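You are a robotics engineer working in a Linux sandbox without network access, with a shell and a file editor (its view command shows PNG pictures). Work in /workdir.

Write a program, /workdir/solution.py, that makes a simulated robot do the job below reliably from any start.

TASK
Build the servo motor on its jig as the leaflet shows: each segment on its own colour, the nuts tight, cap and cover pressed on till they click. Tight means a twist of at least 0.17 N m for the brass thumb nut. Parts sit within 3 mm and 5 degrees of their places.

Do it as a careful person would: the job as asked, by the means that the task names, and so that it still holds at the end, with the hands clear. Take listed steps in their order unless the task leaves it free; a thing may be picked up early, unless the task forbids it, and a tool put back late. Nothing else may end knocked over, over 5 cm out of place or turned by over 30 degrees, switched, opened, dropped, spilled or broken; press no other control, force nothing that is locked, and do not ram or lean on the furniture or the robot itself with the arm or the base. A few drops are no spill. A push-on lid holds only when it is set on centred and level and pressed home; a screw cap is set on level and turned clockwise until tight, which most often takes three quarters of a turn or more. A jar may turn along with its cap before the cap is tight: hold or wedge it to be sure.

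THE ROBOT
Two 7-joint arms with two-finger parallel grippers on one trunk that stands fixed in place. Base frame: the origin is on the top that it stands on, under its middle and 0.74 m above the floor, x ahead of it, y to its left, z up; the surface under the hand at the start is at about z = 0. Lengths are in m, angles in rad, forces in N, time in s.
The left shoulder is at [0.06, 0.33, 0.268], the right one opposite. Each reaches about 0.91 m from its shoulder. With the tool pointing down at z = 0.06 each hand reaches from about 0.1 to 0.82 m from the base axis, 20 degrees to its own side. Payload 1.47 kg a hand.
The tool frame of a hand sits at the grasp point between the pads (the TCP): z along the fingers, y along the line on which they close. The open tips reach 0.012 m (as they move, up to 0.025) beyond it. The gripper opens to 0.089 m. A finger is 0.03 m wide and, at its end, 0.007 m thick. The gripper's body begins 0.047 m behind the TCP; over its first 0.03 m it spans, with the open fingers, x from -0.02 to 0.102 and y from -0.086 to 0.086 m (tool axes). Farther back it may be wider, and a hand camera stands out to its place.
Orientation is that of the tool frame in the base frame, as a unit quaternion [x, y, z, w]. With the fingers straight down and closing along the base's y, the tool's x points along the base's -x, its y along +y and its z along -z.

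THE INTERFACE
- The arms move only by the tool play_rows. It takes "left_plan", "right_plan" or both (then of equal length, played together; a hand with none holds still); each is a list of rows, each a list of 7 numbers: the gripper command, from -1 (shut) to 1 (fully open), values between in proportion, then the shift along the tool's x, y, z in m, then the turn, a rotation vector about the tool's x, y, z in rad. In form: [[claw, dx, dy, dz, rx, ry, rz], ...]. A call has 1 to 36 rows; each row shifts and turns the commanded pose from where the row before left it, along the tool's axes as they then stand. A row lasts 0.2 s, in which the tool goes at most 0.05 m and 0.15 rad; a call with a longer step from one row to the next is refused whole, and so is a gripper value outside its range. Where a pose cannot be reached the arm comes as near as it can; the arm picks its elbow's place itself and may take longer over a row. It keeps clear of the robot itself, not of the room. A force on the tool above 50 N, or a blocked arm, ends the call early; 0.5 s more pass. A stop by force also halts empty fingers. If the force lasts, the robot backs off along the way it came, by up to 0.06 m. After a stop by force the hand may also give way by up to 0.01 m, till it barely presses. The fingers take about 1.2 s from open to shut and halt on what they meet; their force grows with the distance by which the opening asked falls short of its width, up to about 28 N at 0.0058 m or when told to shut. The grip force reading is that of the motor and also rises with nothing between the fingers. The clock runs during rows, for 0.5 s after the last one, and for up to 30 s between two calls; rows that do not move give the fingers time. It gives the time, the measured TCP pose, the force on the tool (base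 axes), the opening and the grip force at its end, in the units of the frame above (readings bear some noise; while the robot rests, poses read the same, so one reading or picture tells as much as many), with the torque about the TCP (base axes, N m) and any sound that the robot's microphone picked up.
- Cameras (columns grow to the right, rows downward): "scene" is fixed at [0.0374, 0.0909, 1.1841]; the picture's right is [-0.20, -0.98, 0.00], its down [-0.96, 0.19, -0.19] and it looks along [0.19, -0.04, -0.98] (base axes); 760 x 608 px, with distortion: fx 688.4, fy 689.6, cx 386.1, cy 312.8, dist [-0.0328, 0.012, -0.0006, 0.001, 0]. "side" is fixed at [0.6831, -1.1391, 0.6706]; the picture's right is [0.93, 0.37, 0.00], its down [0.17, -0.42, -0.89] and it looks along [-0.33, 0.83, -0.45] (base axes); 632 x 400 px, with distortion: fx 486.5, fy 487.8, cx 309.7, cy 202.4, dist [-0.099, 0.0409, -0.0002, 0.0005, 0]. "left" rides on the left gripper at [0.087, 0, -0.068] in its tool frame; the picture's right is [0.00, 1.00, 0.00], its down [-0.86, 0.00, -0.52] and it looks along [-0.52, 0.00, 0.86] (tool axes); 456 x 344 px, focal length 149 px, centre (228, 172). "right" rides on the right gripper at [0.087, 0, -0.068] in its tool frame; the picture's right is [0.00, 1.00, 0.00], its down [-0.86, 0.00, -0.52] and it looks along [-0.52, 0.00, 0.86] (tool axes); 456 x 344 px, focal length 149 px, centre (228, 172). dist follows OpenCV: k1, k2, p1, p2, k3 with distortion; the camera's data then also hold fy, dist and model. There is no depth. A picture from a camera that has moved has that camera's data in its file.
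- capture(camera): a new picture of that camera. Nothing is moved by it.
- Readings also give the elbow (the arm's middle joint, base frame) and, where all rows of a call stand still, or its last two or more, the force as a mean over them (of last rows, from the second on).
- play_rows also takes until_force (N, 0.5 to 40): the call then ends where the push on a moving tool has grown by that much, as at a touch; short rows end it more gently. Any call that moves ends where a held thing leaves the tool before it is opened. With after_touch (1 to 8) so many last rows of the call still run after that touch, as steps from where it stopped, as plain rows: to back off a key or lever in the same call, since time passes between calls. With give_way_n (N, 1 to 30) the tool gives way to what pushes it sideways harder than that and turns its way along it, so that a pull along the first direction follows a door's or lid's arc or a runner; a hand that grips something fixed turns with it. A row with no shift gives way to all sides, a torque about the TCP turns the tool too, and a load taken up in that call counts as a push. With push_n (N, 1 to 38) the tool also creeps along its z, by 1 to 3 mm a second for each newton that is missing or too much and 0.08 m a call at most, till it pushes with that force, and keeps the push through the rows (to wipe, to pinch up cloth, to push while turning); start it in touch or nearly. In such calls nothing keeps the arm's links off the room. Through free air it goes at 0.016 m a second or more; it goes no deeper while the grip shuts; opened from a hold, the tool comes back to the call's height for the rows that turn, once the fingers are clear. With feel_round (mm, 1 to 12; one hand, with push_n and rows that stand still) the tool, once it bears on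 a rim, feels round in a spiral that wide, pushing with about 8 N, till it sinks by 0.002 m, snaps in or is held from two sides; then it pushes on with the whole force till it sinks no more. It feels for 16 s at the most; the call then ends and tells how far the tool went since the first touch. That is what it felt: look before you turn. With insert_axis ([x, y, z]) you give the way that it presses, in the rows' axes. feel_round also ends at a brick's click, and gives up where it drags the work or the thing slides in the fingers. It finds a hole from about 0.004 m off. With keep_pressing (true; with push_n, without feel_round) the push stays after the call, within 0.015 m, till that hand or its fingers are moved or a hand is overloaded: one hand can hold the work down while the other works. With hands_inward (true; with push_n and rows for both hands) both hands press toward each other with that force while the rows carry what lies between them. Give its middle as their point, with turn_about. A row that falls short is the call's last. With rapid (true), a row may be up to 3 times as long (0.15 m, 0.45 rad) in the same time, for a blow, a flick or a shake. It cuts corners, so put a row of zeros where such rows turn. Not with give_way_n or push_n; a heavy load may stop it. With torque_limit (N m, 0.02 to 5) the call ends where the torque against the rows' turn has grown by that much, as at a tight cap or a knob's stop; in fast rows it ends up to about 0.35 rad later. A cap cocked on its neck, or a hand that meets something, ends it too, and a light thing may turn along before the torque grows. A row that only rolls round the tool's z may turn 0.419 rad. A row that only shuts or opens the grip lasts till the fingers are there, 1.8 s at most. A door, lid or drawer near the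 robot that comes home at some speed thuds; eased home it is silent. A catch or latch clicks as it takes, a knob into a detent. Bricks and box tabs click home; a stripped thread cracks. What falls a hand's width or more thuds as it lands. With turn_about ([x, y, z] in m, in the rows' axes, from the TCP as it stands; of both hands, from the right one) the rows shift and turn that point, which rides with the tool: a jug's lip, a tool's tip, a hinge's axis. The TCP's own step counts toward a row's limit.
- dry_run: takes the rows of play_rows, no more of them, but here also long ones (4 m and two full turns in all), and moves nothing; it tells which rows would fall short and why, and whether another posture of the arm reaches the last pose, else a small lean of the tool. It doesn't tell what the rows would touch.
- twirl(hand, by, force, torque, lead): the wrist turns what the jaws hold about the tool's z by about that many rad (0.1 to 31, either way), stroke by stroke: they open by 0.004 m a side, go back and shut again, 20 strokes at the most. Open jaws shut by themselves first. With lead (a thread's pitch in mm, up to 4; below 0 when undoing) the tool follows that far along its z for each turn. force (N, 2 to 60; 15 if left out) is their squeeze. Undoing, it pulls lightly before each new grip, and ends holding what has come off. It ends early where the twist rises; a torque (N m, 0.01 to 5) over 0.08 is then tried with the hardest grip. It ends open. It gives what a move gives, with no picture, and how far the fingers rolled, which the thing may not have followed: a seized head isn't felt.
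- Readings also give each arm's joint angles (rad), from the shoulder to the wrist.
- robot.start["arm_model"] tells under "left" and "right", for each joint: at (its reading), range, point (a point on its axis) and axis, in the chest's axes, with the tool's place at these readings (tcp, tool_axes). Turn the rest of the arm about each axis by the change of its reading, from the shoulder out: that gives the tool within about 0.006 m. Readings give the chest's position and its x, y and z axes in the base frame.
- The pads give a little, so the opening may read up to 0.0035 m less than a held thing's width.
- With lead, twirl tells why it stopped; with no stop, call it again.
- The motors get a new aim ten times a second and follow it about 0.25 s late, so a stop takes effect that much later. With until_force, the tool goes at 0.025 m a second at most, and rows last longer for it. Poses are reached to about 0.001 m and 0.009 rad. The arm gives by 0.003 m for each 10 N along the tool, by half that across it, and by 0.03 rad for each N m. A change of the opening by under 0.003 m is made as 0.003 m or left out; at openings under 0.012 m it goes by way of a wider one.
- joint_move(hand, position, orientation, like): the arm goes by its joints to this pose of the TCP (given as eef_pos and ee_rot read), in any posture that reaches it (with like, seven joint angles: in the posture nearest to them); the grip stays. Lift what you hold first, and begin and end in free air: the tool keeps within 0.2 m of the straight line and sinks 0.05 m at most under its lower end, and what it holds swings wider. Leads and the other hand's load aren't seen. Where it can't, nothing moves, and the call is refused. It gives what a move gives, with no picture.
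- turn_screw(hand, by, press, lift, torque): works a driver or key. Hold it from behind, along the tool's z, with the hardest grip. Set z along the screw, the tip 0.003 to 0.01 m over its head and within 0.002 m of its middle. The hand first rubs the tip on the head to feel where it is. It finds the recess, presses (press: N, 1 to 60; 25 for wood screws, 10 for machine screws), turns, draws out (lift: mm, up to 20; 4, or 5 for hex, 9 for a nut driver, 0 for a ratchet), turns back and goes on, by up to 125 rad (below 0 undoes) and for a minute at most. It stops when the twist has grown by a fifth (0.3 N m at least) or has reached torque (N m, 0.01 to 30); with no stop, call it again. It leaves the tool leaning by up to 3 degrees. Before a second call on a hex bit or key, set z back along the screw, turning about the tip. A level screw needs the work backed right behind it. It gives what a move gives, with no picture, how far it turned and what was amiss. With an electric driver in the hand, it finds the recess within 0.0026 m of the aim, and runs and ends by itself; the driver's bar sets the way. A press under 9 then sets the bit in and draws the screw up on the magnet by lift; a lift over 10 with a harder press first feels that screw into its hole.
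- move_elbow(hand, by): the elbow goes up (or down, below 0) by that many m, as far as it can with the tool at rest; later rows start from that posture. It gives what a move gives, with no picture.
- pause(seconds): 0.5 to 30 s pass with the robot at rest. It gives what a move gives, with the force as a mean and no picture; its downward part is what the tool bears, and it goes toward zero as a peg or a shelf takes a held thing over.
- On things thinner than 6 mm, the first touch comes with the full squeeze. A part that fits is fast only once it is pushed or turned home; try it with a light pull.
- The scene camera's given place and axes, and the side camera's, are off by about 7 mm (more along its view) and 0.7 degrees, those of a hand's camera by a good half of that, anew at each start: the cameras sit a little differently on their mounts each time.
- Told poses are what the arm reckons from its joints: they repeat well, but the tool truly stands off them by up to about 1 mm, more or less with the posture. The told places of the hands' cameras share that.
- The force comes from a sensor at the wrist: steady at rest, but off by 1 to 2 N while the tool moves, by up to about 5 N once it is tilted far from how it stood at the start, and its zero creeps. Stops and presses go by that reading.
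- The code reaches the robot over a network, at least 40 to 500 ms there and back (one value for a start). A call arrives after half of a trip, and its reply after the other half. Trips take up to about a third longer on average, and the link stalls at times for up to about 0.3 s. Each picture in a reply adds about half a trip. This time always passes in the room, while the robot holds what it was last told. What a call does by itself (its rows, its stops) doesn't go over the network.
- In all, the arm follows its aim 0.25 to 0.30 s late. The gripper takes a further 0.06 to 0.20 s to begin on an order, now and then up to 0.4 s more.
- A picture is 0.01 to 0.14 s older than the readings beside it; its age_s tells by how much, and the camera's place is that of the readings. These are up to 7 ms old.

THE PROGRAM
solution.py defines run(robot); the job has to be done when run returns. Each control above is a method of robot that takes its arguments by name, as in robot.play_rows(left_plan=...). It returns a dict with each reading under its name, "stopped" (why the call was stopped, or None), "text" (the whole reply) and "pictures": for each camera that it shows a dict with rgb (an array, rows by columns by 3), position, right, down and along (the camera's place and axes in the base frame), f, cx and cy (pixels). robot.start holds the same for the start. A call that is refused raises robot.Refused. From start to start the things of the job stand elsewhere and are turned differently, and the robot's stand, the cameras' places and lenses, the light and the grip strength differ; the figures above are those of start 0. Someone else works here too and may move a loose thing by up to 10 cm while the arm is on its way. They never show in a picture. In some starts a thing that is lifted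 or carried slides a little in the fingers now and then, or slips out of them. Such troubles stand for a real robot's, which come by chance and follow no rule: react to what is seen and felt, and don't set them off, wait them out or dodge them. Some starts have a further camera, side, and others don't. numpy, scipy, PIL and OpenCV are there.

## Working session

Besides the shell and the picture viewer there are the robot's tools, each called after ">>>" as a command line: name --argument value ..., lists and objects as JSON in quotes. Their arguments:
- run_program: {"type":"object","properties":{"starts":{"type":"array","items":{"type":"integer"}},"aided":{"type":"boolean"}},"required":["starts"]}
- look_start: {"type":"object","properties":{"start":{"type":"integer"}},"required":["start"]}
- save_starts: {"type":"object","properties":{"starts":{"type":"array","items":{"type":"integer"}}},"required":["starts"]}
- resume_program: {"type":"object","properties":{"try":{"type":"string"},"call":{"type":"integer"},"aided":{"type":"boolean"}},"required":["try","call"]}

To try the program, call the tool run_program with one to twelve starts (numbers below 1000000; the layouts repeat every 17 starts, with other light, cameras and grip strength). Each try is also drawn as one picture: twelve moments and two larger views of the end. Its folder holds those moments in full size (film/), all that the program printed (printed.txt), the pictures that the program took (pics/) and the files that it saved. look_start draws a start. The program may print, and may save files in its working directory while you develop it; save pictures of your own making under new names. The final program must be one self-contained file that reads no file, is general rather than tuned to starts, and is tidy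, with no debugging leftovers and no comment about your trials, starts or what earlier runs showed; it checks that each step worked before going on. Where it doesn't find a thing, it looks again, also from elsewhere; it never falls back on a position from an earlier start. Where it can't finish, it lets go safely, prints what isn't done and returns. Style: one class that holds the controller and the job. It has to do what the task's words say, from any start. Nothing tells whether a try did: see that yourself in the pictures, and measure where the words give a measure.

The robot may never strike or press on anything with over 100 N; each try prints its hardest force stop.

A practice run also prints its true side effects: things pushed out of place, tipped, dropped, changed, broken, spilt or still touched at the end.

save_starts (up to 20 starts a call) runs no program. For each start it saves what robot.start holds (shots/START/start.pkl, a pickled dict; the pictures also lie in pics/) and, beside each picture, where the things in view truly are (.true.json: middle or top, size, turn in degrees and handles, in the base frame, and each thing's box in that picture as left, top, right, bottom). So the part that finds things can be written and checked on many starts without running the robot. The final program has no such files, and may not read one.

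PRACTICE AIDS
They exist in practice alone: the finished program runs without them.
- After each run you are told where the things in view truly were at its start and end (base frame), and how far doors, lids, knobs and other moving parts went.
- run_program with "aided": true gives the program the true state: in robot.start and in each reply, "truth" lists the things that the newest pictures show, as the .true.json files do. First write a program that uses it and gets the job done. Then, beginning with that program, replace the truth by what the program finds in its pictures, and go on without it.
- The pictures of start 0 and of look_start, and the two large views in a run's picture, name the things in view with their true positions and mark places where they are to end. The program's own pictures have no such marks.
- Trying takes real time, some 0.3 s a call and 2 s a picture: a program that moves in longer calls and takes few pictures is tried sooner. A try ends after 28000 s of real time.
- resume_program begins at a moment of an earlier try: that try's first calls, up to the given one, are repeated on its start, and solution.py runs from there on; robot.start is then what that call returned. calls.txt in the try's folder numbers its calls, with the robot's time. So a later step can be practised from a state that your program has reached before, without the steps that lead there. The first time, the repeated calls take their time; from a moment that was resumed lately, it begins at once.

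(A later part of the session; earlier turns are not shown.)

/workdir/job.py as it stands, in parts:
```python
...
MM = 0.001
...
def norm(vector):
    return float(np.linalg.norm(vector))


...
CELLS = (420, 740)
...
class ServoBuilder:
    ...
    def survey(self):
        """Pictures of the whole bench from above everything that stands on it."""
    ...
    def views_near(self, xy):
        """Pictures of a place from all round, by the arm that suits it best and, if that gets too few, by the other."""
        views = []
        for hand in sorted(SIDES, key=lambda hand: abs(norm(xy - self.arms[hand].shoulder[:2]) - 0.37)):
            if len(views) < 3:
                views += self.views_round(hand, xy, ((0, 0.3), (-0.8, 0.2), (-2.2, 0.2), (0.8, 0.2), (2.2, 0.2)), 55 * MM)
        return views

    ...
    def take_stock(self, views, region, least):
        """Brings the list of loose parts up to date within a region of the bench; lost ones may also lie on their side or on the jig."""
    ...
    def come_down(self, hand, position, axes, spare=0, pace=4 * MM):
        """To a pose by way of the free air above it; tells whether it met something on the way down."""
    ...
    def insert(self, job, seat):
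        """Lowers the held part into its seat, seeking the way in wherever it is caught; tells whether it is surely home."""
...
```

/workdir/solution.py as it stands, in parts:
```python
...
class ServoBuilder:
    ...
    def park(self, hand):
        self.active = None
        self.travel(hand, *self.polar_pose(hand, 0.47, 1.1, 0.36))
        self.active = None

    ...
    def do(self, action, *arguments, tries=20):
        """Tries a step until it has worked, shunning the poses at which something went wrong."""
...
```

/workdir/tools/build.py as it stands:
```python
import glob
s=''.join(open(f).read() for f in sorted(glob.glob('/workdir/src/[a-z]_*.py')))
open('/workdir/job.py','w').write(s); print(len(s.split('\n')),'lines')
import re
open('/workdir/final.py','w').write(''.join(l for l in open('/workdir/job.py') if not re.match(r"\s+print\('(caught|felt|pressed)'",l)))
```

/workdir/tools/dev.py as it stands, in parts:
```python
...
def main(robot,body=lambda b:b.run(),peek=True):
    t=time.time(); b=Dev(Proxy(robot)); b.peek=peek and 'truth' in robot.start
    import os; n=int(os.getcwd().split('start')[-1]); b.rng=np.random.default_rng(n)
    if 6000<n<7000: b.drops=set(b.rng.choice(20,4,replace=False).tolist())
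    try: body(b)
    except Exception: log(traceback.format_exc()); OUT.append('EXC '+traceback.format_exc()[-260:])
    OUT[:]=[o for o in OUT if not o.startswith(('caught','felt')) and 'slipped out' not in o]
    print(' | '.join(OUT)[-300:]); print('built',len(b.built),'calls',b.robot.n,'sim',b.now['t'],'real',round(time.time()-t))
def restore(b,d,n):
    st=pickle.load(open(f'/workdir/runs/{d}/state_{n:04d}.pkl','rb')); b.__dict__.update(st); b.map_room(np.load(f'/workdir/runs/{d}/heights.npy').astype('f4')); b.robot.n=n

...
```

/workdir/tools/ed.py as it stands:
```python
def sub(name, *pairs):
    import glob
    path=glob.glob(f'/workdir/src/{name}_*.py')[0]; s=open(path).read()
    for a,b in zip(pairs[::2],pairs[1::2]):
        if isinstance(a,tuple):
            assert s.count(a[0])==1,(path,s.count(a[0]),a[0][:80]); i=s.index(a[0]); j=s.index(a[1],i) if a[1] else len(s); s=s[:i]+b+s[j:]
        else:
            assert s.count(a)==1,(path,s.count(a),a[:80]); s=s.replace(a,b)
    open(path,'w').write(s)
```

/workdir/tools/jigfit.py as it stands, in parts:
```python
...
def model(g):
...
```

```bash
cd /workdir && cp -r src src_v12 && python3 - <<'E'
import sys; sys.path.insert(0,'/workdir/tools')
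from ed import sub
sub('c', '''    """A way to hold a part (mm): where the TCP is and how the tool stands, in the part's own frame."""''',
 '''    """A way to hold a part (mm): where the TCP is and how the tool stands, in the part's own frame.

    A grip that cannot be reached from straight above has a `lead_in`: the last stretch of the way to it, in tool axes.
    """''',
 "cost=cost + 5 * abs(tilt) + 0.15 * abs(shift), then=None)", "cost=cost + 5 * abs(tilt) + 0.15 * abs(shift), lead_in=np.zeros(3), then=None)",
 "        hold.model, hold.then = model, Record(", "        hold.lead_in = np.array([0, 0, 25 * MM])\n        hold.model, hold.then = model, Record(",
 """                            cost=hold.cost + 20 * (1 + frame[2] @ hold.axes[:, 2]), then=Record(width=hold.width, axes=hold.axes, position=deeper)))""",
 """                            cost=hold.cost + 20 * (1 + frame[2] @ hold.axes[:, 2]), lead_in=-hold.axes[2] * (part.model.top / 3 + 20 * MM),
                            then=Record(width=hold.width, axes=hold.axes, position=deeper)))""")
sub('f', """        lead_in = axes[:, 2] * 25 * MM * bool(hold.then)
        met = self.come_down(hand, position - lead_in, axes,""", """        met = self.come_down(hand, position - axes @ hold.lead_in, axes,""")
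sub('e', "self.take_stock(self.survey() + self.views_near(self.jig['left'][:2]), np.ones(CELLS, bool), 0.05)",
 "self.take_stock(self.survey() + self.views_near(self.jig['left'][:2]), np.ones(CELLS, bool), 0.15 if kind in LARGE else 0.05)")
sub('f', "if part.kind == job.kind in ('ring', 'housing') and", "if part.kind == job.kind in LARGE and")
sub('c', "TIGHT = 0.17\n", "TIGHT = 0.17\nLARGE = 'ring', 'housing'\n")
E
python3 tools/build.py; grep -n "LARGE" job.py; cat src/d_robot.py | sed -n '1,400p'
```

```text
1764 lines
542:LARGE = 'ring', 'housing'
1248:            self.take_stock(self.survey() + self.views_near(self.jig['left'][:2]), np.ones(CELLS, bool), 0.15 if kind in LARGE else 0.05)
1639:            if part.kind == job.kind in LARGE and (part.lost or part.foot or part.snags) and part.snags < 6:


class ServoBuilder:
    """Finds the jig and the parts, and builds the motor step by step."""

    def __init__(self, robot):
        self.robot = robot
        self.troubles = RuntimeError, ValueError, robot.Refused
        self.now = robot.start
        chest = np.array(robot.start['chest position'])
        self.arms = {}
        for hand in SIDES:
            model = {name: np.array(value, float) for name, value in robot.start['arm_model'][hand].items()}
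            self.arms[hand] = Record(at=model['at'], limits=model['range'], points=model['point'] + chest, axes=model['axis'],
                                     tcp=model['tcp'] + chest, tool=model['tool_axes'].T, shoulder=model['point'][1] + chest)
        self.aims = {hand: self.pose(hand) for hand in SIDES}
        self.opening = {hand: WIDE for hand in SIDES}
        self.mounts = {hand: np.zeros(6) for hand in SIDES}
        self.jig = {}
        self.colours = []
        self.loose = []
        self.built = []
        self.order = []
        self.done = set()
        self.shaken = False
        self.tight = False
        self.clicked = False
        self.misses = []
        self.mishaps = []
        self.target = None
        self.held = None
        self.active = None
        self.room = None
        self.background = []

    # ------------------------------------------------------------ readings and plain moves

    def pose(self, hand):
        return np.array(self.now[hand + '_eef_pos']), Rotation.from_quat(self.now[hand + '_ee_rot']).as_matrix()

    def height(self, hand):
        return self.now[hand + '_eef_pos'][2]

    def width(self, hand):
        return self.now[hand + '_grip_width']

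    def note(self, hand, reply, aim=None):
        """Takes in the reply to a move towards an aim; gives why it stopped, and raises if the part in the hand is gone."""
        self.now, stopped = reply, reply['stopped'] or ''
        self.clicked |= 'snap' in reply['text'] or 'click' in reply['text']
        if aim is None or stopped and TOUCHED not in stopped:
            aim = self.pose(hand)
        elif stopped:
            start, way = self.aims[hand][0], aim[0] - self.aims[hand][0]
            aim = start + way * ((self.pose(hand)[0] - start) @ way) / (way @ way + 1e-12), aim[1]
        self.aims[hand] = aim
        if LOOSENED in stopped:
            self.now = self.robot.pause(seconds=1.5)
        if self.held and self.width(hand) < max(self.opening[hand] + 0.4 * MM, self.held.grip.width - 5 * MM):
            held, self.held = self.held, None
            position, axes = self.pose(hand)
            held.part.pose = np.r_[(position - axes @ held.grip.axes.T @ held.grip.position)[:2], 0]
            held.part.lost, held.part.fallen, held.part.foot = True, True, position[2] - held.grip.position[2]
            self.loose.append(held.part)
            raise RuntimeError(f'the {held.part.kind} slipped out of the fingers')
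        return stopped

    def follow(self, hand, poses, **options):
        """Takes the tool through poses, one to a row; each row makes up for the rounding of the last."""
        claw, (position, axes), rows = float(np.clip(2 * self.opening[hand] / WIDE - 1, -1, 1)), self.aims[hand], []
        for point, frame in poses:
            row = np.round(np.r_[(point - position) @ axes, turn_between(axes, frame)], 4)
            rows.append([claw, *row.tolist()])
            position, axes = position + axes @ row[:3], axes @ turn(row[3:])
        reply = self.robot.play_rows(**{hand + '_plan': rows}, **options)
        return self.note(hand, reply, None if 'push_n' in options or 'out of reach' in reply['text'] else (position, axes))

    def glide(self, hand, position, axes=None, pace=30 * MM, **options):
        """A straight move at so much a row; gives why it stopped, if it did."""
        goal = self.aims[hand][1] if axes is None else axes
        for _ in range(8):
            here, stand = self.aims[hand]
            roll = turn_between(stand, goal)
            length = max(norm(position - here) / pace, norm(roll) / 0.12)
            shares = eased(length) if pace > 10 * MM else np.linspace(0, 1, int(length) + 2)[1:]
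            poses = [(here + share * (position - here), stand @ turn(share * roll)) for share in shares[:MOST_ROWS]]
            stopped = self.follow(hand, poses, **options)
            if LOOSENED not in stopped and (stopped or len(shares) <= MOST_ROWS):
                break
        return stopped

    def set_opening(self, hand, width):
        self.opening[hand] = min(width, WIDE)
        self.glide(hand, *self.aims[hand])
        return self.width(hand)

    def move(self, hand, position, axes=None):
        """A straight move through free air; tells whether the arm reached its end."""
        stopped = self.glide(hand, position, axes)
        if stopped:
            raise RuntimeError(f'the {hand} arm was stopped: {stopped}')
        return norm(self.pose(hand)[0] - position) < 4 * MM

    def lower(self, hand, z, force=4, pace=2 * MM):
        """Straight down to this height; tells whether it met something on the way."""
        here = self.aims[hand][0]
        return z < here[2] - 0.2 * MM and bool(self.glide(hand, np.r_[here[:2], z], pace=pace, until_force=force))

    # ------------------------------------------------------------ the arms' reach

    def forward(self, hand, joints):
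        """The tool's position and axes at these joint angles, and how they change with each."""
        arm, about, shift, axes, points = self.arms[hand], np.eye(3), np.zeros(3), [], []
        for axis, point, change in zip(arm.axes, arm.points, joints - arm.at):
            axes.append(about @ axis)
            points.append(about @ point + shift)
            about = about @ turn(axis * change)
            shift = points[-1] - about @ point
        position = about @ arm.tcp + shift
        return position, about @ arm.tool, np.vstack([np.cross(axes, position - points).T, np.transpose(axes)])

    def solve(self, hand, position, axes, joints):
        """Joint angles for a pose, near the given ones."""
        for _ in range(25):
            here, stand, slopes = self.forward(hand, joints)
            error = np.r_[position - here, stand @ turn_between(stand, axes)]
            if norm(error) < 2e-4:
                break
            change = slopes.T @ np.linalg.solve(slopes @ slopes.T + 1e-4 * np.eye(6), error)
            joints = np.clip(joints + change / max(1, norm(change) / 0.4), *self.arms[hand].limits.T)
        return joints

    def wrist(self, hand, position, axes):
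        """The wrist's bearing, level distance and height as seen from the shoulder, for one position or an array of them."""
        x, y, z = np.moveaxis(position - WRIST_LENGTH * axes[:, 2] - self.arms[hand].shoulder, -1, 0)
        return np.arctan2(y, x), np.hypot(x, y), z

    def upright_posture(self, hand, position, axes):
        """Joint angles with the elbow straight above the line from the shoulder to the wrist."""
        bearing, out, up = self.wrist(hand, position, axes)
        upper, fore, span = norm(UPPER_ARM), norm(FOREARM), np.hypot(out - WRIST_OFFSET, up)
        lift = np.arccos(np.clip((upper ** 2 + span ** 2 - fore ** 2) / (2 * upper * span), -1, 1))
        bend = np.arccos(np.clip((upper ** 2 + fore ** 2 - span ** 2) / (2 * upper * fore), -1, 1))
        shoulder = np.arctan2(out - WRIST_OFFSET, up) - lift - np.arctan2(*UPPER_ARM)
        elbow = np.pi - bend + np.arctan2(*UPPER_ARM) + np.arctan2(*FOREARM)
        roll = -wrap(yaw_of(axes) - bearing - np.pi)
        guess = np.array([-SIDES[hand] * bearing, shoulder, 0, elbow, 0, np.pi - shoulder - elbow, -SIDES[hand] * roll])
        return self.solve(hand, position, axes, np.clip(guess, *self.arms[hand].limits.T))

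    def reaches(self, hand, position, axes):
        """Whether the upright posture takes the tool to a pose with the elbow up and all joints clear of their limits."""
        joints = self.upright_posture(hand, position, axes)
        return (norm(self.forward(hand, joints)[0] - position) < MM and abs(joints[2]) < 1 and joints[5] > 0.4
                and abs(joints[:, None] - self.arms[hand].limits).min() > 0.1)

    def strain(self, hand, position, axes, lift=50 * MM):
        """How awkward a pose is for the arm, with room to lift from it; infinite where it is out of reach."""
        bearing, out, up = self.wrist(hand, position, axes)
        far, near = np.hypot(out - WRIST_OFFSET, up + lift), np.hypot(out, up)
        roll = abs(wrap(yaw_of(axes) - bearing - np.pi))
        own = self.arms[hand].shoulder[:2]

        def distance(shoulder, point=np.zeros(3)):
            return np.linalg.norm((position + axes @ point)[..., :2] - shoulder, axis=-1)

        inner = np.minimum(distance(own, -0.03 * UP) - 0.02, distance(own, CAMERA) - 0.03)
        across = np.min([distance(own * (1, -1), point) + slack for point, slack in ((0 * UP, 0), (-WRIST_LENGTH * UP, 0), (CAMERA, 0.045))], 0)
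        beyond = (far > 0.64) | (near < 0.19) | (roll > 2.85) | (inner < 0.095) | (abs(bearing) > 2.3) | (across < 0.2)
        limits = ramp(far, 0.56, 0.64), ramp(near, 0.25, 0.19), ramp(across, 0.27, 0.2), ramp(inner, 0.115, 0.085)
        return np.where(beyond, np.inf, 3 * np.sum(np.square(limits), 0) + 0.1 * roll + 1.5 * ramp(roll, 2.4, 2.85))[()]

    def within_reach(self, hand, position, axes, z):
        """The point at this height over a position, moved in or out as far as the upright posture needs."""
        point = np.r_[position[:2], z]
        bearing, out, up = self.wrist(hand, point, axes)
        nearest, farthest = (WRIST_OFFSET + np.sqrt(max(span ** 2 - up ** 2, 0.09 ** 2)) for span in (0.15, 0.638))
        return point + heading3(bearing) * (np.clip(out, nearest, farthest) - out)

    # ------------------------------------------------------------ room to move

    def obstacles(self, without=None, motor=True, loose=True):
        """The blocks of the robot's mast, bases and feet, the jig, the loose things and what is built so far."""
        blocks = [[(0, 0, 0, 0, 0.04, 1, 0)], [(*arm.shoulder[:2], 0, 0, 0.05, 0.15, 0) for arm in self.arms.values()],
                  [(0, 0, 0, 0, 0.055, 0.03, 0)], [(*arm.shoulder[:2], 0, 0, 0.068, 0.02, 0) for arm in self.arms.values()]]
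        blocks += [blocks_at(JIG, pose) for pose in list(self.jig.values())[:motor]]
        blocks += [blocks_at(part.model, part.pose, part.foot) for part in self.loose * loose + self.built * motor
                   if part is not without and not part.lost]
        return np.vstack(blocks)

    def from_plate(self, places):
        """The level distance of each place from the jig's plate."""
        return gaps_beside(blocks_at(JIG, next(iter(self.jig.values())))[:1], places)[..., 0]

    def gap(self, points, blocks):
        """The least distance from the points to the blocks, and that to the fixed things of the room."""
        blocks = blocks[gaps_beside(blocks, points.mean(0)) < 0.25]
        to_blocks = np.maximum(gaps_beside(blocks, points), points[:, 2:] - blocks[:, 5]).min(initial=1)
        return to_blocks, np.maximum(self.room[tuple(cell_of(points).T)], points[:, 2:] - LEVELS).min()

    def body(self, hand):
        """Points of the hand as it is now, and of what it holds, in tool axes."""
        points = hand_points(self.width(hand))
        if self.held:
            hold, outline = self.held.grip, self.held.part.model.outline[:, :3]
            foot = np.vstack([outline * (share, share, 0) for share in (1, 0.7, 0.35)]) - UP * self.held.sag
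            points = np.vstack([points, (foot - hold.position) @ hold.axes])
        return points

    def awkwardness(self, hand, position, axes, width, blocks):
        """The cost of a tool pose by its reach and the room round it; infinite where it cannot be taken."""
        cost = self.strain(hand, position, axes)
        if cost == np.inf:
            return cost
        to_blocks, to_room = self.gap(position + hand_points(width) @ axes.T, blocks)
        if to_blocks < -6 * MM:
            return np.inf
        cost += 2 * sum(hand == side and norm(position - point) < 15 * MM and norm(turn_between(axes, frame)) < 0.2 for side, point, frame in self.mishaps)
        return cost + 2.5 * ramp(to_blocks, 10 * MM, 0) ** 2 + 60 * ramp(to_blocks, 1.5 * MM, -6 * MM) + 12 * ramp(to_room, 25 * MM, 0) ** 2

    def hover(self, hand, position, axes, margin=18 * MM):
        """The lowest point straight above a position at which the hand is clear of everything."""
        points, blocks = position + self.body(hand) @ axes.T, self.obstacles()[POSTS:]
        for lift in np.arange(0, 0.2, 8 * MM):
            to_blocks, to_room = self.gap(points + UP * lift, blocks)
            if min(to_blocks, points[:, 2].min() + lift) > margin and (self.held or to_room > 5 * MM or lift > 0.11):
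                break
        return position + UP * lift

    def rise(self, hand, z=None):
        """Straight up, gently at first: to this height or into free air, as far as the arm reaches there."""
        here, axes = self.aims[hand]
        z = self.hover(hand, here, axes)[2] if z is None else z
        if z > here[2] + MM:
            self.glide(hand, np.r_[here[:2], min(z, here[2] + 7 * MM)], pace=3.5 * MM)
        if z > here[2] + 8 * MM:
            self.glide(hand, np.r_[here[:2], z], pace=20 * MM)

    def travel(self, hand, position, axes):
        """From free air to free air, as low as the things on the way allow; ends as near as the arm's reach allows."""
        if self.active not in (None, hand):
            self.park(self.active)
        self.active = hand
        (here, stand), points, blocks = self.pose(hand), self.body(hand), self.obstacles()

        def least_gap(poses):
            return min(min(self.gap(point + points @ frame.T, blocks)) for point, frame, *_ in poses)

        needed, routes = min(30 * MM, least_gap([(here, stand), (position, axes)]) - 3 * MM), []
        for z in np.arange(max(here[2], position[2]), 0.47, 25 * MM):
            first, last = self.within_reach(hand, here, stand, z), self.within_reach(hand, position, axes, z)
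            begin = self.solve(hand, first, stand, np.array(self.now[hand + '_joint angles']))
            end = self.upright_posture(hand, last, axes)
            poses = [self.forward(hand, joints) for joints in np.linspace(begin, end, 8 + int(10 * norm(end - begin)))]
            poses += [(point, stand) for point in np.linspace(here, first, 5)] + [(point, axes) for point in np.linspace(last, position, 5)]
            routes.append((least_gap(poses), -z, first, last, begin, end))
            if routes[-1][0] >= needed:
                break
        _, _, first, last, begin, end = max(routes, key=lambda route: route[:2])
        if norm(first - here) > 4 * MM:
            self.move(hand, first)
        for joints in np.linspace(begin, end, int(abs(end[0] - begin[0]) / 1.2) + 2)[1:-1]:
            self.swing(hand, *self.forward(hand, joints)[:2], joints)
        self.swing(hand, last, axes, end)
        if norm(last - position) > 0.5 * MM:
            self.move(hand, position, axes)

    def swing(self, hand, position, axes, joints):
        reply = self.robot.joint_move(hand=hand, position=position.tolist(), like=joints.tolist(),
                                      orientation=Rotation.from_matrix(axes).as_quat().tolist())
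        stopped = self.note(hand, reply, (position, axes))
        if stopped and LOOSENED not in stopped:
            raise RuntimeError(f'the {hand} arm was stopped: {stopped}')

    def route(self, hand, position, axes):
        """Poses, a row apart, that take the held part to above a pose: low over the mat, round the other things, up beside the jig."""
        (here, stand), blocks, points = self.aims[hand], self.obstacles(), self.body(hand) @ axes.T
        posts, things = (tops_near(some, GRID[::2, ::2], 13 * MM) for some in (blocks[:POSTS], blocks[POSTS:]))
        everything = np.max([posts, things, ((self.room[::2, ::2] < 25 * MM) * LEVELS).max(2)], 0)
        to_climb = np.maximum(things, ((self.room[::2, ::2] < 4 * MM) * np.minimum(LEVELS, 0.12)).max(2))

        def clear_height(places, angle, ground=everything):
            turned = points @ turn(UP * angle).T
            cells = cell_of(places[..., None, :2] + turned[:, :2]) // 2
            return (ground[cells[..., 0], cells[..., 1]] - turned[:, 2]).max(-1) + CARRY_GAP

        ends = np.array([np.r_[here[:2], wrap(yaw_of(stand) - yaw_of(axes))], np.r_[position[:2], 0]])
        first, last = cell_of(np.array([ends.min(0) - 0.16, ends.max(0) + 0.16])) // 4 * 4
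        places = GRID[first[0]:last[0] + 1:4, first[1]:last[1] + 1:4]
        crowding, on_jig = ramp(gaps_beside(blocks, places).min(2), 80 * MM, 20 * MM), self.from_plate(places) < 30 * MM
        heights = np.dstack([np.maximum(clear_height(places, angle), on_jig * max(here[2], position[2])) for angle in ANY_YAW])
        strains = np.dstack([self.strain(hand, np.dstack([places, heights[..., k]]), turn(UP * angle) @ axes, 0) for k, angle in enumerate(ANY_YAW)])
        costs = 1 + crowding[..., None] + (heights - heights.min()) / (12 * MM) + np.minimum(strains, 500)
        steps = np.array([4 * CELL, 4 * CELL, ANY_YAW[1]])
        nodes = np.round((ends - np.r_[places[0, 0], 0]) / steps).astype(int) % costs.shape
        path = cheapest_path(costs, *nodes) * steps + np.r_[places[0, 0], 0]
        path = np.vstack([ends[0], path, ends[1]])
        path[::-1, 2] = np.unwrap(path[::-1, 2])
        for _ in range(4):
            path[1:-1] = (path[:-2] + 2 * path[1:-1] + path[2:]) / 4
        z = maximum_filter(np.array([clear_height(place, place[2], to_climb) for place in path]), 5, mode='nearest')
        z[-1] = max(z[-1], position[2])
        z = grey_closing(z, 9, mode='nearest')
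        on_jig = self.from_plate(path) < 30 * MM
        z = np.maximum(z, on_jig * z[on_jig].max(initial=0))
        path = np.vstack([np.r_[ends[0, :2], path[0, 2], here[2]], np.c_[path, z]])
        changes = np.diff(path, axis=0) / (22 * MM, 22 * MM, 0.13, 25 * MM)
        changes[changes[:, 3] < 0, 3] *= 4
        rows = np.r_[0, np.linalg.norm(changes, axis=1).cumsum()]
        marks = rows[-1] * eased(rows[-1])
        path = np.transpose([np.interp(marks, rows, column) for column in path.T])
        return [(np.array([x, y, z]), turn(UP * angle) @ axes) for x, y, angle, z in path]

    def carry(self, position, axes):
        """Takes the held part to the free air above a pose; by the joints if the arm cannot follow the low route."""
        hand = self.held.hand
        self.rise(hand)
        here, stand = self.aims[hand]
        level = turn(UP * (yaw_of(stand) - yaw_of(axes))) @ axes
        if norm(turn_between(stand, level)) > 0.04:
            self.move(hand, here + UP * 30 * MM, level)
        for _ in range(2):
            poses = self.route(hand, position, axes)
            for begin in range(0, len(poses), MOST_ROWS):
                stopped = self.follow(hand, poses[begin:begin + MOST_ROWS])
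                if stopped and LOOSENED not in stopped:
                    raise RuntimeError(f'the {hand} arm was stopped: {stopped}')
                if norm(self.aims[hand][0] - poses[begin:begin + MOST_ROWS][-1][0]) > 3 * MM:
                    break
            if norm(self.aims[hand][0][:2] - position[:2]) < 10 * MM and self.move(hand, np.r_[position[:2], self.aims[hand][0][2]], axes):
                return
        self.travel(hand, poses[-1][0], axes)

    def polar_pose(self, hand, radius, bearing, z):
        """A pose by its distance and outward bearing from the shoulder, with the camera looking back."""
        bearing *= SIDES[hand]
        return np.r_[self.arms[hand].shoulder[:2] + radius * heading(bearing), z], pointing_down(bearing + np.pi)

    def park(self, hand):
        self.active = None
        self.travel(hand, *self.polar_pose(hand, 0.47, 1.1, 0.36))
        self.active = None
```

```bash
cd /workdir && cat > tools/res.py <<'E'
import sys; sys.path.insert(0,'/workdir/tools'); import dev
from dev import *
def body(b):
    import os; n=int(re.search(r'start(\d+)',os.getcwd())[1])
    restore(b,f'065_start{n}',{8999:599,8993:727}[n]); b.drops=[]
    try: b.do(b.advance,10,tries=3)
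    finally: b.park(b.active)
def run(robot): dev.main(robot,body)
E
cp tools/res.py solution.py; sed -n '598,601p' runs/065_start8999/calls.txt | cut -c1-150; ls runs/065_start8999/*.pkl runs/065_start8993/state_07*.pkl
```

```text
598 997.7 s play_rows
599 997.7 s capture
600 999.0 s play_rows
601 1000.5 s joint_move
runs/065_start8993/state_0711.pkl
runs/065_start8993/state_0727.pkl
runs/065_start8993/state_0749.pkl
runs/065_start8993/state_0773.pkl
runs/065_start8993/state_0791.pkl
runs/065_start8999/state_0076.pkl
runs/065_start8999/state_0107.pkl
runs/065_start8999/state_0129.pkl
runs/065_start8999/state_0150.pkl
runs/065_start8999/state_0173.pkl
runs/065_start8999/state_0196.pkl
runs/065_start8999/state_0217.pkl
runs/065_start8999/state_0247.pkl
runs/065_start8999/state_0266.pkl
runs/065_start8999/state_0385.pkl
runs/065_start8999/state_0446.pkl
runs/065_start8999/state_0512.pkl
runs/065_start8999/state_0536.pkl
runs/065_start8999/state_0552.pkl
runs/065_start8999/state_0599.pkl
runs/065_start8999/state_0622.pkl
runs/065_start8999/state_0649.pkl
runs/065_start8999/state_0676.pkl
runs/065_start8999/state_0683.pkl
runs/065_start8999/state_0705.pkl
runs/065_start8999/state_0728.pkl
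runs/065_start8999/state_0756.pkl
runs/065_start8999/state_0763.pkl
runs/065_start8999/state_0785.pkl
```

>>> resume_program --try "065_start8999" --call 599 --aided true

```text
start 8999: the program ran to its end; ended at 1175 s after 88 calls; force stops 0; side effects: none; picture: runs/066_start8999/film.png
truly, at the start (base frame, m): motor bearing middle [0.175, 0.358, 0.005], turned 65.0 degrees; motor bearing middle [0.54, 0.484, 0.005], turned -171.0 degrees; yellow stator segment middle [0.34, 0.107, 0.026], turned 165.0 degrees; green stator segment middle [0.427, -0.118, 0.026], turned 59.0 degrees; red stator segment middle [0.229, 0.071, 0.026], turned -9.0 degrees; yellow stator segment middle [0.497, 0.397, 0.026], turned 88.0 degrees; green stator segment middle [0.306, 0.203, 0.026], turned 176.0 degrees; red stator segment middle [0.415, 0.168, 0.026], turned -73.0 degrees; orange bus ring middle [0.572, 0.276, 0.005], turned 96.0 degrees; blue stator housing middle [0.316, -0.242, 0.034], turned 76.0 degrees; servo rotor middle [0.166, -0.152, 0.07], turned -112.0 degrees; front shield middle [0.14, -0.477, 0.014], turned 134.0 degrees; brown lip seal middle [0.458, -0.286, 0.005], turned 68.0 degrees; black shaft spacer middle [0.226, -0.317, 0.005], turned 2.0 degrees; toothed pulley middle [0.396, -0.42, 0.011], turned 67.0 degrees; brass thumb nut middle [0.231, -0.031, 0.007], turned 134.0 degrees
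truly, at the end (base frame, m): motor bearing middle [0.175, 0.358, 0.005], turned 65.0 degrees; motor bearing middle [0.34, -0.05, 0.033], turned 159.0 degrees; yellow stator segment middle [0.339, -0.019, 0.054], turned 88.0 degrees; green stator segment middle [0.367, -0.066, 0.054], turned -30.0 degrees; red stator segment middle [0.312, -0.066, 0.054], turned -151.0 degrees; yellow stator segment middle [0.34, -0.081, 0.054], turned -89.0 degrees; green stator segment middle [0.312, -0.035, 0.054], turned 149.0 degrees; red stator segment middle [0.367, -0.035, 0.054], turned 29.0 degrees; orange bus ring middle [0.339, -0.05, 0.08], turned 12.0 degrees; blue stator housing middle [0.408, -0.056, 0.079], turned 8.0 degrees; servo rotor middle [0.34, -0.05, 0.099], turned -125.0 degrees; front shield middle [0.14, -0.477, 0.014], turned 134.0 degrees; brown lip seal middle [0.458, -0.286, 0.005], turned 68.0 degrees; toothed pulley middle [0.396, -0.42, 0.011], turned 67.0 degrees; brass thumb nut middle [0.231, -0.031, 0.007], turned 134.0 degrees; brass thumb nut middle [0.267, -0.463, 0.007], turned 27.0 degrees
gers did not close on the housing | EXC t(part, f'the fingers did not close on the {part.kind}')
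    ~~~~~~~~~~^^^^^^^^^^^^^^^^^^^^^^^^^^^^^^^^^^^^^^^^^^^^^^^^^^^^^^^
  File "/workdir/job.py", line 1316, in doubt
    raise RuntimeError(trouble)
RuntimeError: the fingers did not close on the housing

built 9 calls 687 sim 1175.2 real 137
```

>>> resume_program --try "065_start8993" --call 727 --aided true

```text
start 8993: the program ran to its end; ended at 1357 s after 72 calls; force stops 0; side effects: none; picture: runs/067_start8993/film.png
truly, at the start (base frame, m): motor bearing middle [0.169, 0.106, 0.005], turned 122.0 degrees; motor bearing middle [0.465, 0.078, 0.005], turned -80.0 degrees; yellow stator segment middle [0.329, 0.353, 0.026], turned 98.0 degrees; green stator segment middle [0.44, -0.007, 0.026], turned -22.0 degrees; red stator segment middle [0.354, 0.257, 0.026], turned 170.0 degrees; yellow stator segment middle [0.247, 0.526, 0.026], turned -173.0 degrees; green stator segment middle [0.209, 0.354, 0.026], turned 116.0 degrees; red stator segment middle [0.291, 0.172, 0.026], turned -33.0 degrees; orange bus ring middle [0.452, 0.333, 0.005], turned 64.0 degrees; blue stator housing middle [0.151, -0.071, 0.034], turned -170.0 degrees; servo rotor middle [0.079, -0.17, 0.07], turned -94.0 degrees; front shield middle [0.426, -0.364, 0.014], turned 91.0 degrees; brown lip seal middle [0.292, -0.245, 0.005], turned -33.0 degrees; black shaft spacer middle [0.548, -0.343, 0.005], turned 97.0 degrees; toothed pulley middle [0.143, -0.433, 0.011], turned 170.0 degrees; brass thumb nut middle [0.248, -0.102, 0.007], turned -54.0 degrees
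truly, at the end (base frame, m): motor bearing middle [0.465, 0.078, 0.005], turned -80.0 degrees; yellow stator segment middle [0.339, -0.038, 0.054], turned -89.0 degrees; green stator segment middle [0.367, -0.017, 0.054], turned -30.0 degrees; red stator segment middle [0.369, 0.016, 0.054], turned 29.0 degrees; yellow stator segment middle [0.339, 0.032, 0.054], turned 91.0 degrees; green stator segment middle [0.313, 0.016, 0.054], turned 148.0 degrees; red stator segment middle [0.307, -0.018, 0.054], turned -151.0 degrees; orange bus ring middle [0.338, -0.012, 0.084], turned -69.0 degrees; blue stator housing middle [0.299, -0.036, 0.097], turned 164.0 degrees; servo rotor middle [0.323, -0.026, 0.094], turned -126.0 degrees; front shield middle [0.426, -0.364, 0.014], turned 91.0 degrees; brown lip seal middle [0.292, -0.245, 0.005], turned -33.0 degrees; black shaft spacer middle [0.548, -0.343, 0.005], turned 97.0 degrees; toothed pulley middle [0.143, -0.433, 0.011], turned 170.0 degrees; brass thumb nut middle [0.248, -0.102, 0.007], turned -54.0 degrees; brass thumb nut middle [0.308, -0.157, 0.007], turned 43.0 degrees
gers did not close on the housing | EXC t(part, f'the fingers did not close on the {part.kind}')
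    ~~~~~~~~~~^^^^^^^^^^^^^^^^^^^^^^^^^^^^^^^^^^^^^^^^^^^^^^^^^^^^^^^
  File "/workdir/job.py", line 1316, in doubt
    raise RuntimeError(trouble)
RuntimeError: the fingers did not close on the housing

built 9 calls 799 sim 1356.8 real 122
```

```bash
cd /workdir && for d in 066_start8999 067_start8993; do echo == $d; grep -B7 -A1 -E '^## the fingers' runs/$d/log.txt | cut -c1-150 | head -30; grep '^## lean' runs/$d/log.txt; done
```

```text
== 066_start8999
618 t=1028 joint l [585.  380.  377.3] y=120 w=16.8 F=[-0.2, 0.4, 0.4]  [-0.1, 0.4, -0.0, 1.1, 0.0, 1.8, -1.2] [766] 
619 t=1031 joint l [424.7 -78.2 359.5] y=-3 w=16.8 F=[-0.4, 0.4, 0.4]  [0.7, 0.9, 0.3, 0.4, -0.0, 2.2, -2.3] [768] 
620 t=1033 play_ l [ 457.7 -109.4  186.9] y=-3 w=16.8 F=[-0.3, 0.5, 0.5]   [769] 
621 t=1040 play_ l [ 457.7 -110.4  124.8] y=-3 w=16.8 F=[-0.1, 0.3, 0.4] {'until_force': 6}  [773] 
622 t=1044 play_ l [ 422.8 -106.6  100. ] y=-3 w=16.8 F=[0.5, 0.5, 0.4] {'until_force': 6}  [777] 
623 t=1045 play_ l [ 423.  -106.4  100.1] y=-3 w=10.4 F=[0.8, 0.4, 1.0]   [779] 
624 t=1047 play_ l [ 422.9 -106.4  100.1] y=-3 w=18.0 F=[-0.4, 0.6, 0.4]   [781] 
## the fingers did not close on the housing
625 t=1048 play_ l [ 422.7 -105.9  106.5] y=-3 w=18.4 F=[0.1, 0.3, -1.0]   [783] 
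--
648 t=1091 joint l [594.1 386.  379.9] y=121 w=18.0 F=[-0.4, 0.1, 0.4]  [-0.1, 0.4, 0.0, 1.0, 0.0, 1.8, -1.1] [815] 
649 t=1093 joint l [437.3 -80.1 358.9] y=-2 w=18.0 F=[-0.3, 0.2, 0.6]  [0.7, 0.9, 0.3, 0.3, -0.0, 2.2, -2.3] [817] 
650 t=1096 play_ l [ 459.9 -102.   189.5] y=-2 w=18.0 F=[-0.2, 0.5, 0.6]   [818] 
651 t=1102 play_ l [ 459.7 -101.4  127. ] y=-1 w=18.0 F=[-0.3, 0.3, 0.7] {'until_force': 6}  [822] 
652 t=1106 play_ l [425.1 -99.3 102.4] y=-2 w=18.0 F=[-0.5, 0.2, 0.7] {'until_force': 6}  [826] 
653 t=1107 play_ l [425.5 -99.1 102.7] y=-2 w=10.4 F=[0.7, 0.4, 0.9]   [828] 
654 t=1108 play_ l [425.1 -99.4 102.3] y=-2 w=18.0 F=[-0.2, 0.3, 0.5]   [829] 
## the fingers did not close on the housing
655 t=1110 play_ l [425.1 -98.8 109.3] y=-2 w=18.4 F=[-0.1, 0.5, -0.7]   [831] 
--
678 t=1151 joint l [592.8 382.8 378. ] y=120 w=18.0 F=[0.0, 0.5, 0.1]  [-0.1, 0.4, 0.0, 1.1, 0.0, 1.8, -1.1] [859] 
679 t=1153 joint l [435.3 -79.8 358.9] y=-2 w=18.0 F=[0.0, 0.1, 0.5]  [0.7, 0.9, 0.3, 0.4, -0.0, 2.2, -2.3] [861] 
680 t=1155 play_ l [ 459.  -101.6  188.2] y=-2 w=18.0 F=[-0.2, 0.4, 0.8]   [862] 
681 t=1161 play_ l [ 459.8 -101.8  125.2] y=-2 w=18.0 F=[0.2, 0.4, 0.7] {'until_force': 6}  [865] 
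682 t=1166 play_ l [424.2 -99.4 101.2] y=-2 w=17.2 F=[0.4, 0.1, -0.2] {'until_force': 6}  [869] 
683 t=1167 play_ l [424.4 -99.1 100.8] y=-2 w=10.8 F=[0.3, 0.0, 0.5]   [872] 
684 t=1168 play_ l [424.4 -99.1 100.9] y=-2 w=18.4 F=[0.0, 0.2, 0.8]   [873] 
## the fingers did not close on the housing
685 t=1171 play_ l [420.7 -95.9 358.7] y=-2 w=18.4 F=[0.2, 0.2, 0.5]   [877] 
## lean housing [406.5 -59.7  77.4] 55 1.0
## lean housing [407.6 -54.4  76.7] 55 1.0
## lean housing [407.5 -54.7  76.4] 55 1.0
== 067_start8993
744 t=1243 joint l [553.6 333.9 363. ] y=-125 w=17.2 F=[-1.1, -0.4, 0.7]  [0.2, 0.2, -0.1, 1.4, -0.1, 1.6, 1.0] [927] 
745 t=1246 joint l [ 308.3 -120.6  358.5] y=-132 w=17.2 F=[-1.0, -0.4, 1.0]  [1.2, 0.3, -0.0, 1.2, -0.2, 1.8, 2.0] [929] 
746 t=1249 play_ l [ 307.9 -121.   206.2] y=-132 w=17.2 F=[-0.9, -0.4, 1.2]   [931] 
747 t=1255 play_ l [ 307.5 -120.6  143.2] y=-132 w=17.2 F=[-1.2, -0.6, 1.2] {'until_force': 6}  [935] 
748 t=1259 play_ l [328.6 -94.6 117.9] y=-132 w=17.2 F=[-1.4, -0.9, 1.5] {'until_force': 6}  [940] 
749 t=1260 play_ l [328.3 -94.6 118.2] y=-132 w=9.9 F=[-2.5, -2.1, 2.3]   [943] 
750 t=1261 play_ l [328.3 -94.1 117. ] y=-132 w=17.6 F=[-1.1, -0.2, 1.2]   [944] 
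## the fingers did not close on the housing
751 t=1262 play_ l [328.7 -94.3 124.4] y=-133 w=17.6 F=[-1.4, -0.6, -0.1]   [947] 
--
769 t=1294 play_ r [338.9 -52.9 220. ] y=-5 w=16.8 F=[0.0, 0.7, 0.4]   [974] 
770 t=1298 joint r [258.9 -80.5 220. ] y=-118 w=16.8 F=[0.2, 0.6, 0.4]  [0.8, -0.7, -0.0, 2.7, 0.2, 0.9, -0.3] [975] 
771 t=1298 play_ r [258.9 -80.7 207.9] y=-118 w=16.8 F=[0.1, 0.7, 0.4]   [975] 
772 t=1304 play_ r [259.4 -80.9 152.8] y=-118 w=16.8 F=[-0.1, 0.8, 0.1] {'until_force': 6}  [978] 
773 t=1308 play_ r [272.5 -50.6 126.9] y=-118 w=17.6 F=[-1.4, -1.1, 1.8] {'until_force': 6}  [982] 
774 t=1309 play_ r [272.3 -50.7 126.4] y=-118 w=10.4 F=[-1.7, -1.6, 1.4]   [985] 
775 t=1310 play_ r [272.4 -50.7 126.3] y=-118 w=18.8 F=[-0.4, -0.1, -0.2]   [987] 
## the fingers did not close on the housing
776 t=1312 play_ r [272.3 -50.3 133.2] y=-118 w=18.8 F=[-0.5, -0.3, -0.2]   [989] 
--
790 t=1332 play_ r [348.8 -58.  220. ] y=-7 w=15.5 F=[-0.1, 1.0, 0.6]   [1006] 
791 t=1336 joint r [235.3 -47.6 219.6] y=-136 w=15.5 F=[-0.3, 0.4, 0.6]  [1.0, -0.7, 0.1, 2.7, -0.1, 0.8, 0.3] [1008] 
792 t=1336 play_ r [235.6 -47.1 212.2] y=-136 w=15.5 F=[-0.3, 0.5, 0.6]   [1009] 
793 t=1342 play_ r [235.7 -47.6 149.1] y=-136 w=15.5 F=[-0.2, 0.4, 0.9] {'until_force': 6}  [1012] 
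794 t=1347 play_ r [259.8 -24.9 122.7] y=-136 w=16.0 F=[-1.1, -0.3, 1.2] {'until_force': 6}  [1016] 
795 t=1348 play_ r [259.7 -25.4 122.9] y=-136 w=10.4 F=[-0.3, -1.2, 0.8]   [1018] 
796 t=1349 play_ r [260.  -24.6 122.8] y=-136 w=18.3 F=[0.1, 0.5, 0.6]   [1020] 
## the fingers did not close on the housing
797 t=1352 play_ r [259.8 -25.  360. ] y=-136 w=18.3 F=[0.0, 0.5, 0.5]   [1022] 
## lean housing [307.1 -49.5  91.8] 53 0.97
## lean housing [317.  -54.2  93.1] 51 0.98
## lean housing [303.7 -43.9  93.9] 51 1.0
```

```bash
cd /workdir && python3 - <<'E'
import sys; sys.path.insert(0,'/workdir/tools')
from ed import sub
sub('c', """        grips.append(Record(width=hold.width, axes=frame @ hold.axes,""", """        across_curve = 5 * MM * norm(hold.axes[:2, 2]) * (part.kind == 'housing')
        grips.append(Record(width=hold.width + across_curve, axes=frame @ hold.axes,""")
E
python3 tools/build.py
```

```text
1765 lines
```

>>> resume_program --try "065_start8999" --call 599 --aided true

```text
start 8999: the program ran to its end; ended at 1164 s after 91 calls; force stops 0; side effects: none; picture: runs/068_start8999/film.png
truly, at the start (base frame, m): motor bearing middle [0.175, 0.358, 0.005], turned 65.0 degrees; motor bearing middle [0.54, 0.484, 0.005], turned -171.0 degrees; yellow stator segment middle [0.34, 0.107, 0.026], turned 165.0 degrees; green stator segment middle [0.427, -0.118, 0.026], turned 59.0 degrees; red stator segment middle [0.229, 0.071, 0.026], turned -9.0 degrees; yellow stator segment middle [0.497, 0.397, 0.026], turned 88.0 degrees; green stator segment middle [0.306, 0.203, 0.026], turned 176.0 degrees; red stator segment middle [0.415, 0.168, 0.026], turned -73.0 degrees; orange bus ring middle [0.572, 0.276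, 0.005], turned 96.0 degrees; blue stator housing middle [0.316, -0.242, 0.034], turned 76.0 degrees; servo rotor middle [0.166, -0.152, 0.07], turned -112.0 degrees; front shield middle [0.14, -0.477, 0.014], turned 134.0 degrees; brown lip seal middle [0.458, -0.286, 0.005], turned 68.0 degrees; black shaft spacer middle [0.226, -0.317, 0.005], turned 2.0 degrees; toothed pulley middle [0.396, -0.42, 0.011], turned 67.0 degrees; brass thumb nut middle [0.231, -0.031, 0.007], turned 134.0 degrees
truly, at the end (base frame, m): motor bearing middle [0.175, 0.358, 0.005], turned 65.0 degrees; yellow stator segment middle [0.34, -0.019, 0.054], turned 90.0 degrees; green stator segment middle [0.367, -0.066, 0.054], turned -30.0 degrees; green stator segment middle [0.313, -0.035, 0.054], turned 150.0 degrees; red stator segment middle [0.367, -0.035, 0.054], turned 29.0 degrees; orange bus ring middle [0.34, -0.05, 0.08], turned 14.0 degrees; blue stator housing middle [0.34, -0.05, 0.062], turned 148.0 degrees; servo rotor middle [0.34, -0.05, 0.099], turned -125.0 degrees; front shield middle [0.14, -0.477, 0.014], turned 134.0 degrees; brown lip seal middle [0.458, -0.286, 0.005], turned 68.0 degrees; toothed pulley middle [0.396, -0.42, 0.011], turned 67.0 degrees; brass thumb nut middle [0.231, -0.031, 0.007], turned 134.0 degrees; brass thumb nut middle [0.267, -0.463, 0.007], turned 27.0 degrees; brass thumb nut middle [0.105, -0.167, 0.007], turned 119.0 degrees; red shaft cap middle [0.12, 0.107, 0.007], turned -165.0 degrees; black terminal cover middle [0.321, 0.383, 0.007], turned 127.0 degrees
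lean housing [406.6 -59.7  77.4] 55 1.0 | it found no way there; nothing moved | lean housing [406.4 -59.1  77.3] 55 1.0 | [put down housing]
built 10 calls 690 sim 1163.7 real 131
```

>>> resume_program --try "065_start8993" --call 727 --aided true

```text
start 8993: the program ran to its end; ended at 1410 s after 104 calls; force stops 0; side effects: sm housing is still touched; picture: runs/069_start8993/film.png
truly, at the start (base frame, m): motor bearing middle [0.169, 0.106, 0.005], turned 122.0 degrees; motor bearing middle [0.465, 0.078, 0.005], turned -80.0 degrees; yellow stator segment middle [0.329, 0.353, 0.026], turned 98.0 degrees; green stator segment middle [0.44, -0.007, 0.026], turned -22.0 degrees; red stator segment middle [0.354, 0.257, 0.026], turned 170.0 degrees; yellow stator segment middle [0.247, 0.526, 0.026], turned -173.0 degrees; green stator segment middle [0.209, 0.354, 0.026], turned 116.0 degrees; red stator segment middle [0.291, 0.172, 0.026], turned -33.0 degrees; orange bus ring middle [0.452, 0.333, 0.005], turned 64.0 degrees; blue stator housing middle [0.151, -0.071, 0.034], turned -170.0 degrees; servo rotor middle [0.079, -0.17, 0.07], turned -94.0 degrees; front shield middle [0.426, -0.364, 0.014], turned 91.0 degrees; brown lip seal middle [0.292, -0.245, 0.005], turned -33.0 degrees; black shaft spacer middle [0.548, -0.343, 0.005], turned 97.0 degrees; toothed pulley middle [0.143, -0.433, 0.011], turned 170.0 degrees; brass thumb nut middle [0.248, -0.102, 0.007], turned -54.0 degrees
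truly, at the end (base frame, m): motor bearing middle [0.465, 0.078, 0.005], turned -80.0 degrees; yellow stator segment middle [0.339, -0.037, 0.054], turned -89.0 degrees; green stator segment middle [0.367, -0.016, 0.054], turned -29.0 degrees; red stator segment middle [0.369, 0.016, 0.054], turned 29.0 degrees; yellow stator segment middle [0.339, 0.033, 0.054], turned 91.0 degrees; green stator segment middle [0.313, 0.016, 0.054], turned 148.0 degrees; red stator segment middle [0.306, -0.02, 0.054], turned -151.0 degrees; orange bus ring middle [0.338, -0.011, 0.084], turned -51.0 degrees; blue stator housing middle [0.309, 0.731, 0.319], turned -114.0 degrees; servo rotor middle [0.323, -0.026, 0.094], turned -123.0 degrees; front shield middle [0.426, -0.364, 0.014], turned 91.0 degrees; brown lip seal middle [0.292, -0.245, 0.005], turned -33.0 degrees; black shaft spacer middle [0.548, -0.343, 0.005], turned 97.0 degrees; toothed pulley middle [0.143, -0.433, 0.011], turned 170.0 degrees; brass thumb nut middle [0.248, -0.102, 0.007], turned -54.0 degrees; brass thumb nut middle [0.308, -0.157, 0.007], turned 43.0 degrees
ousing does not go into its place | EXC ~~~~~~~~~^^^
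  File "/workdir/job.py", line 1651, in fit
    home = self.insert(job, seat)
  File "/workdir/job.py", line 1588, in insert
    raise RuntimeError(f'the {job.kind} does not go into its place')
RuntimeError: the housing does not go into its place

built 9 calls 831 sim 1410.1 real 170
```

```bash
cd /workdir && python3 tools/build.py && cp final.py solution.py && cp final.py v/final_v12.py && rm -rf src_v12 && cp -r src src_v12 && diff v/final_v10.py final.py; python3 -m pyflakes final.py 2>&1 | head
```

```text
1765 lines
2a3
> import re
434a436,460
> def fit_lean(views, model, xy):
>     """The middle and the axes of a large round part that may lean any way, and the share of its outline that agrees with them."""
>     ways, outlines = heading(ANY_YAW), []
>     rims = np.vstack([model.rims[:, :3] * (1, 1, share) for share in (0, 1)]) - (0, 0, model.top / 2)
>     space = placed(np.vstack([circle(70, 0), circle(70, 130)]), np.r_[xy, 0])
>     for view in views:
>         near = cv2.fillConvexPoly(np.zeros(view.weight.shape, 'u1'), cv2.convexHull(project(view, space).round().astype('i4')), 1)
>         coloured = cv2.medianBlur(np.uint8(mask(view, model.marks[0][0]) > 127), 3)
>         blobs = cv2.connectedComponents(cv2.dilate(coloured, np.ones((5, 5))))[1] * coloured
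>         sizes = np.bincount(blobs[near * coloured > 0], minlength=1)
>         if sizes.max() > 100:
>             outlines.append((view, (np.argwhere(blobs == sizes.argmax())[:, ::-1] @ ways).max(0)))
>     if len(outlines) < 3:
>         return np.r_[xy, 0], np.eye(3), 0
> 
>     def misfit(numbers):
>         points = numbers[:3] + rims @ turn(np.r_[numbers[3:], 0]).T
>         return np.concatenate([(project(view, points) @ ways).max(0) - outline for view, outline in outlines])
> 
>     fits = [least_squares(misfit, np.r_[xy, 0.06, 0.7 * heading(yaw)], loss='soft_l1', x_scale='jac', max_nfev=30) for yaw in ANY_YAW[::4]]
>     best = least_squares(misfit, min(fits, key=lambda fit: fit.cost).x, loss='cauchy', x_scale='jac', max_nfev=30)
>     axes = turn(np.r_[best.x[3:], 0])
>     return best.x[:3], axes * (1, *[np.sign(axes[2, 2])] * 2), float((abs(best.fun) < 2).mean())
> 
> 
514a541,542
> TIGHT = 0.17
> LARGE = 'ring', 'housing'
569c597,600
<     """A way to hold a part (mm): where the TCP is and how the tool stands, in the part's own frame."""
---
>     """A way to hold a part (mm): where the TCP is and how the tool stands, in the part's own frame.
> 
>     A grip that cannot be reached from straight above has a `lead_in`: the last stretch of the way to it, in tool axes.
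>     """
573c604
<                   cost=cost + 5 * abs(tilt) + 0.15 * abs(shift), then=None)
---
>                   cost=cost + 5 * abs(tilt) + 0.15 * abs(shift), lead_in=np.zeros(3), then=None)
632a664
>         hold.lead_in = np.array([0, 0, 25 * MM])
636a669,680
> def leaning_grips(part, about):
>     """Grips on a round part that leans with these axes about its middle; each also tells what it is once the part is upright."""
>     grips = []
>     for hold, yaw in itertools.product(bench_grips(part), ANY_YAW):
>         frame, deeper = about @ turn(UP * yaw), hold.position + hold.axes[:, 2] * 4 * MM
>         across_curve = 5 * MM * norm(hold.axes[:2, 2]) * (part.kind == 'housing')
>         grips.append(Record(width=hold.width + across_curve, axes=frame @ hold.axes, position=frame @ (deeper - UP * part.model.top / 2),
>                             cost=hold.cost + 20 * (1 + frame[2] @ hold.axes[:, 2]), lead_in=-hold.axes[2] * (part.model.top / 3 + 20 * MM),
>                             then=Record(width=hold.width, axes=hold.axes, position=deeper)))
>     return grips
> 
> 
711a756,757
> ON_ROD_TIPS = 114.5 * MM
> WIDE_TURNS = np.vstack([np.outer([2, -2, 4, -4, 6, -6, 8, -8], (0, 0, DEG)), TURNING_PROBES])
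737a784
>         self.troubles = RuntimeError, ValueError, robot.Refused
1202c1249
<             self.take_stock(self.survey() + self.views_near(self.jig['left'][:2]), np.ones(CELLS, bool), 0.05)
---
>             self.take_stock(self.survey() + self.views_near(self.jig['left'][:2]), np.ones(CELLS, bool), 0.15 if kind in LARGE else 0.05)
1380,1381c1427
<         lead_in = axes[:, 2] * 25 * MM * bool(hold.then)
<         met = self.come_down(hand, position - lead_in, axes, 15 * MM * part.fallen, (4 - 1.5 * part.fallen) * MM)
---
>         met = self.come_down(hand, position - axes @ hold.lead_in, axes, 15 * MM * part.fallen, (4 - 1.5 * part.fallen) * MM)
1443a1490,1508
>     def unhook(self, part):
>         """Looks whether a large round part has come to lean or hang on something; if so, lifts it off and sets it down in the open."""
>         middle, about, agreement = fit_lean(self.views_near(part.pose[:2]), SHAPES[part.kind], part.pose[:2])
>         if agreement < 0.6 or not np.cos(75 * DEG) < about[2, 2] < np.cos(13 * DEG):
>             return
>         part.model, part.pose, part.foot, part.lost, part.fallen = SHAPES[part.kind], np.r_[middle[:2], 0], middle[2], False, True
>         blocks, ways = self.obstacles(without=part), []
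>         for hand, hold in itertools.product(SIDES, leaning_grips(part, about)):
>             position, axes = hold_pose(hold, part.pose, part.foot)
>             if (position + hand_points(hold.width) @ axes.T)[:, 2].min() > 2 * MM:
>                 cost = hold.cost + self.awkwardness(hand, position, axes, hold.width + 10 * MM, blocks)
>                 ways.append(Record(cost=cost, hand=hand, part=part, grip=hold, turned=0))
>         for way in sorted(ways, key=lambda way: way.cost)[:20]:
>             if way.cost < 40 and self.reaches(way.hand, *hold_pose(way.grip, part.pose, part.foot)):
>                 self.take(way)
>                 self.held.grip = way.grip.then
>                 return self.clear_hands()
>         part.lost = True
> 
1458c1523
<         """The best way for this step, planned anew after a close look at the part; fallen parts come first."""
---
>         """The best way for this step, planned anew after a close look at the part; what lies on the jig comes first, then fallen parts."""
1460a1526,1527
>         parts = [part for part in self.loose if part.foot and not part.lost][:1] or parts
>         job = next((other for other in [job] + self.steps() if other.kind == parts[0].kind and other.place not in self.done), job)
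1504c1571,1572
<                 if job.kind.endswith('segment') and job.probes is PROBES and self.hemmed_in(hand, seat[2]):
---
>                 probes = WIDE_TURNS if job.kind == 'shield' and abs(foot - ON_ROD_TIPS) < 1.5 * MM else job.probes
>                 if job.kind.endswith('segment') and probes is PROBES and self.hemmed_in(hand, seat[2]):
1506c1574
<             if foot > job.entry + 3 * MM or tries == (2 if job.probes is None else len(job.probes)):
---
>             if foot > job.entry + 3 * MM or tries == (2 if probes is None else len(probes)):
1508c1576
<             if job.probes is None:
---
>             if probes is None:
1513c1581
<                 seat = centre + turn(UP * centre[2]) @ job.probes[tries]
---
>                 seat = centre + turn(UP * centre[2]) @ probes[tries]
1566a1635,1637
>         for part in self.loose:
>             if part.kind == job.kind in LARGE and (part.lost or part.foot or part.snags) and part.snags < 6:
>                 self.unhook(part)
1601c1672,1673
<             if 'twist' in stopped or 'too hard' in stopped:
---
>             slipping = re.search(r'at about ([\d.]+) N m', stopped)
>             if 'twist' in stopped or slipping and float(slipping[1]) >= min(torque, TIGHT):
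1658c1730
<             except (RuntimeError, self.robot.Refused) as trouble:
---
>             except self.troubles as trouble:
1678c1750
<         except (RuntimeError, self.robot.Refused):
---
>         except self.troubles:
1683c1755
<         except (RuntimeError, self.robot.Refused):
---
>         except self.troubles:
python3.13: No module named pyflakes
```

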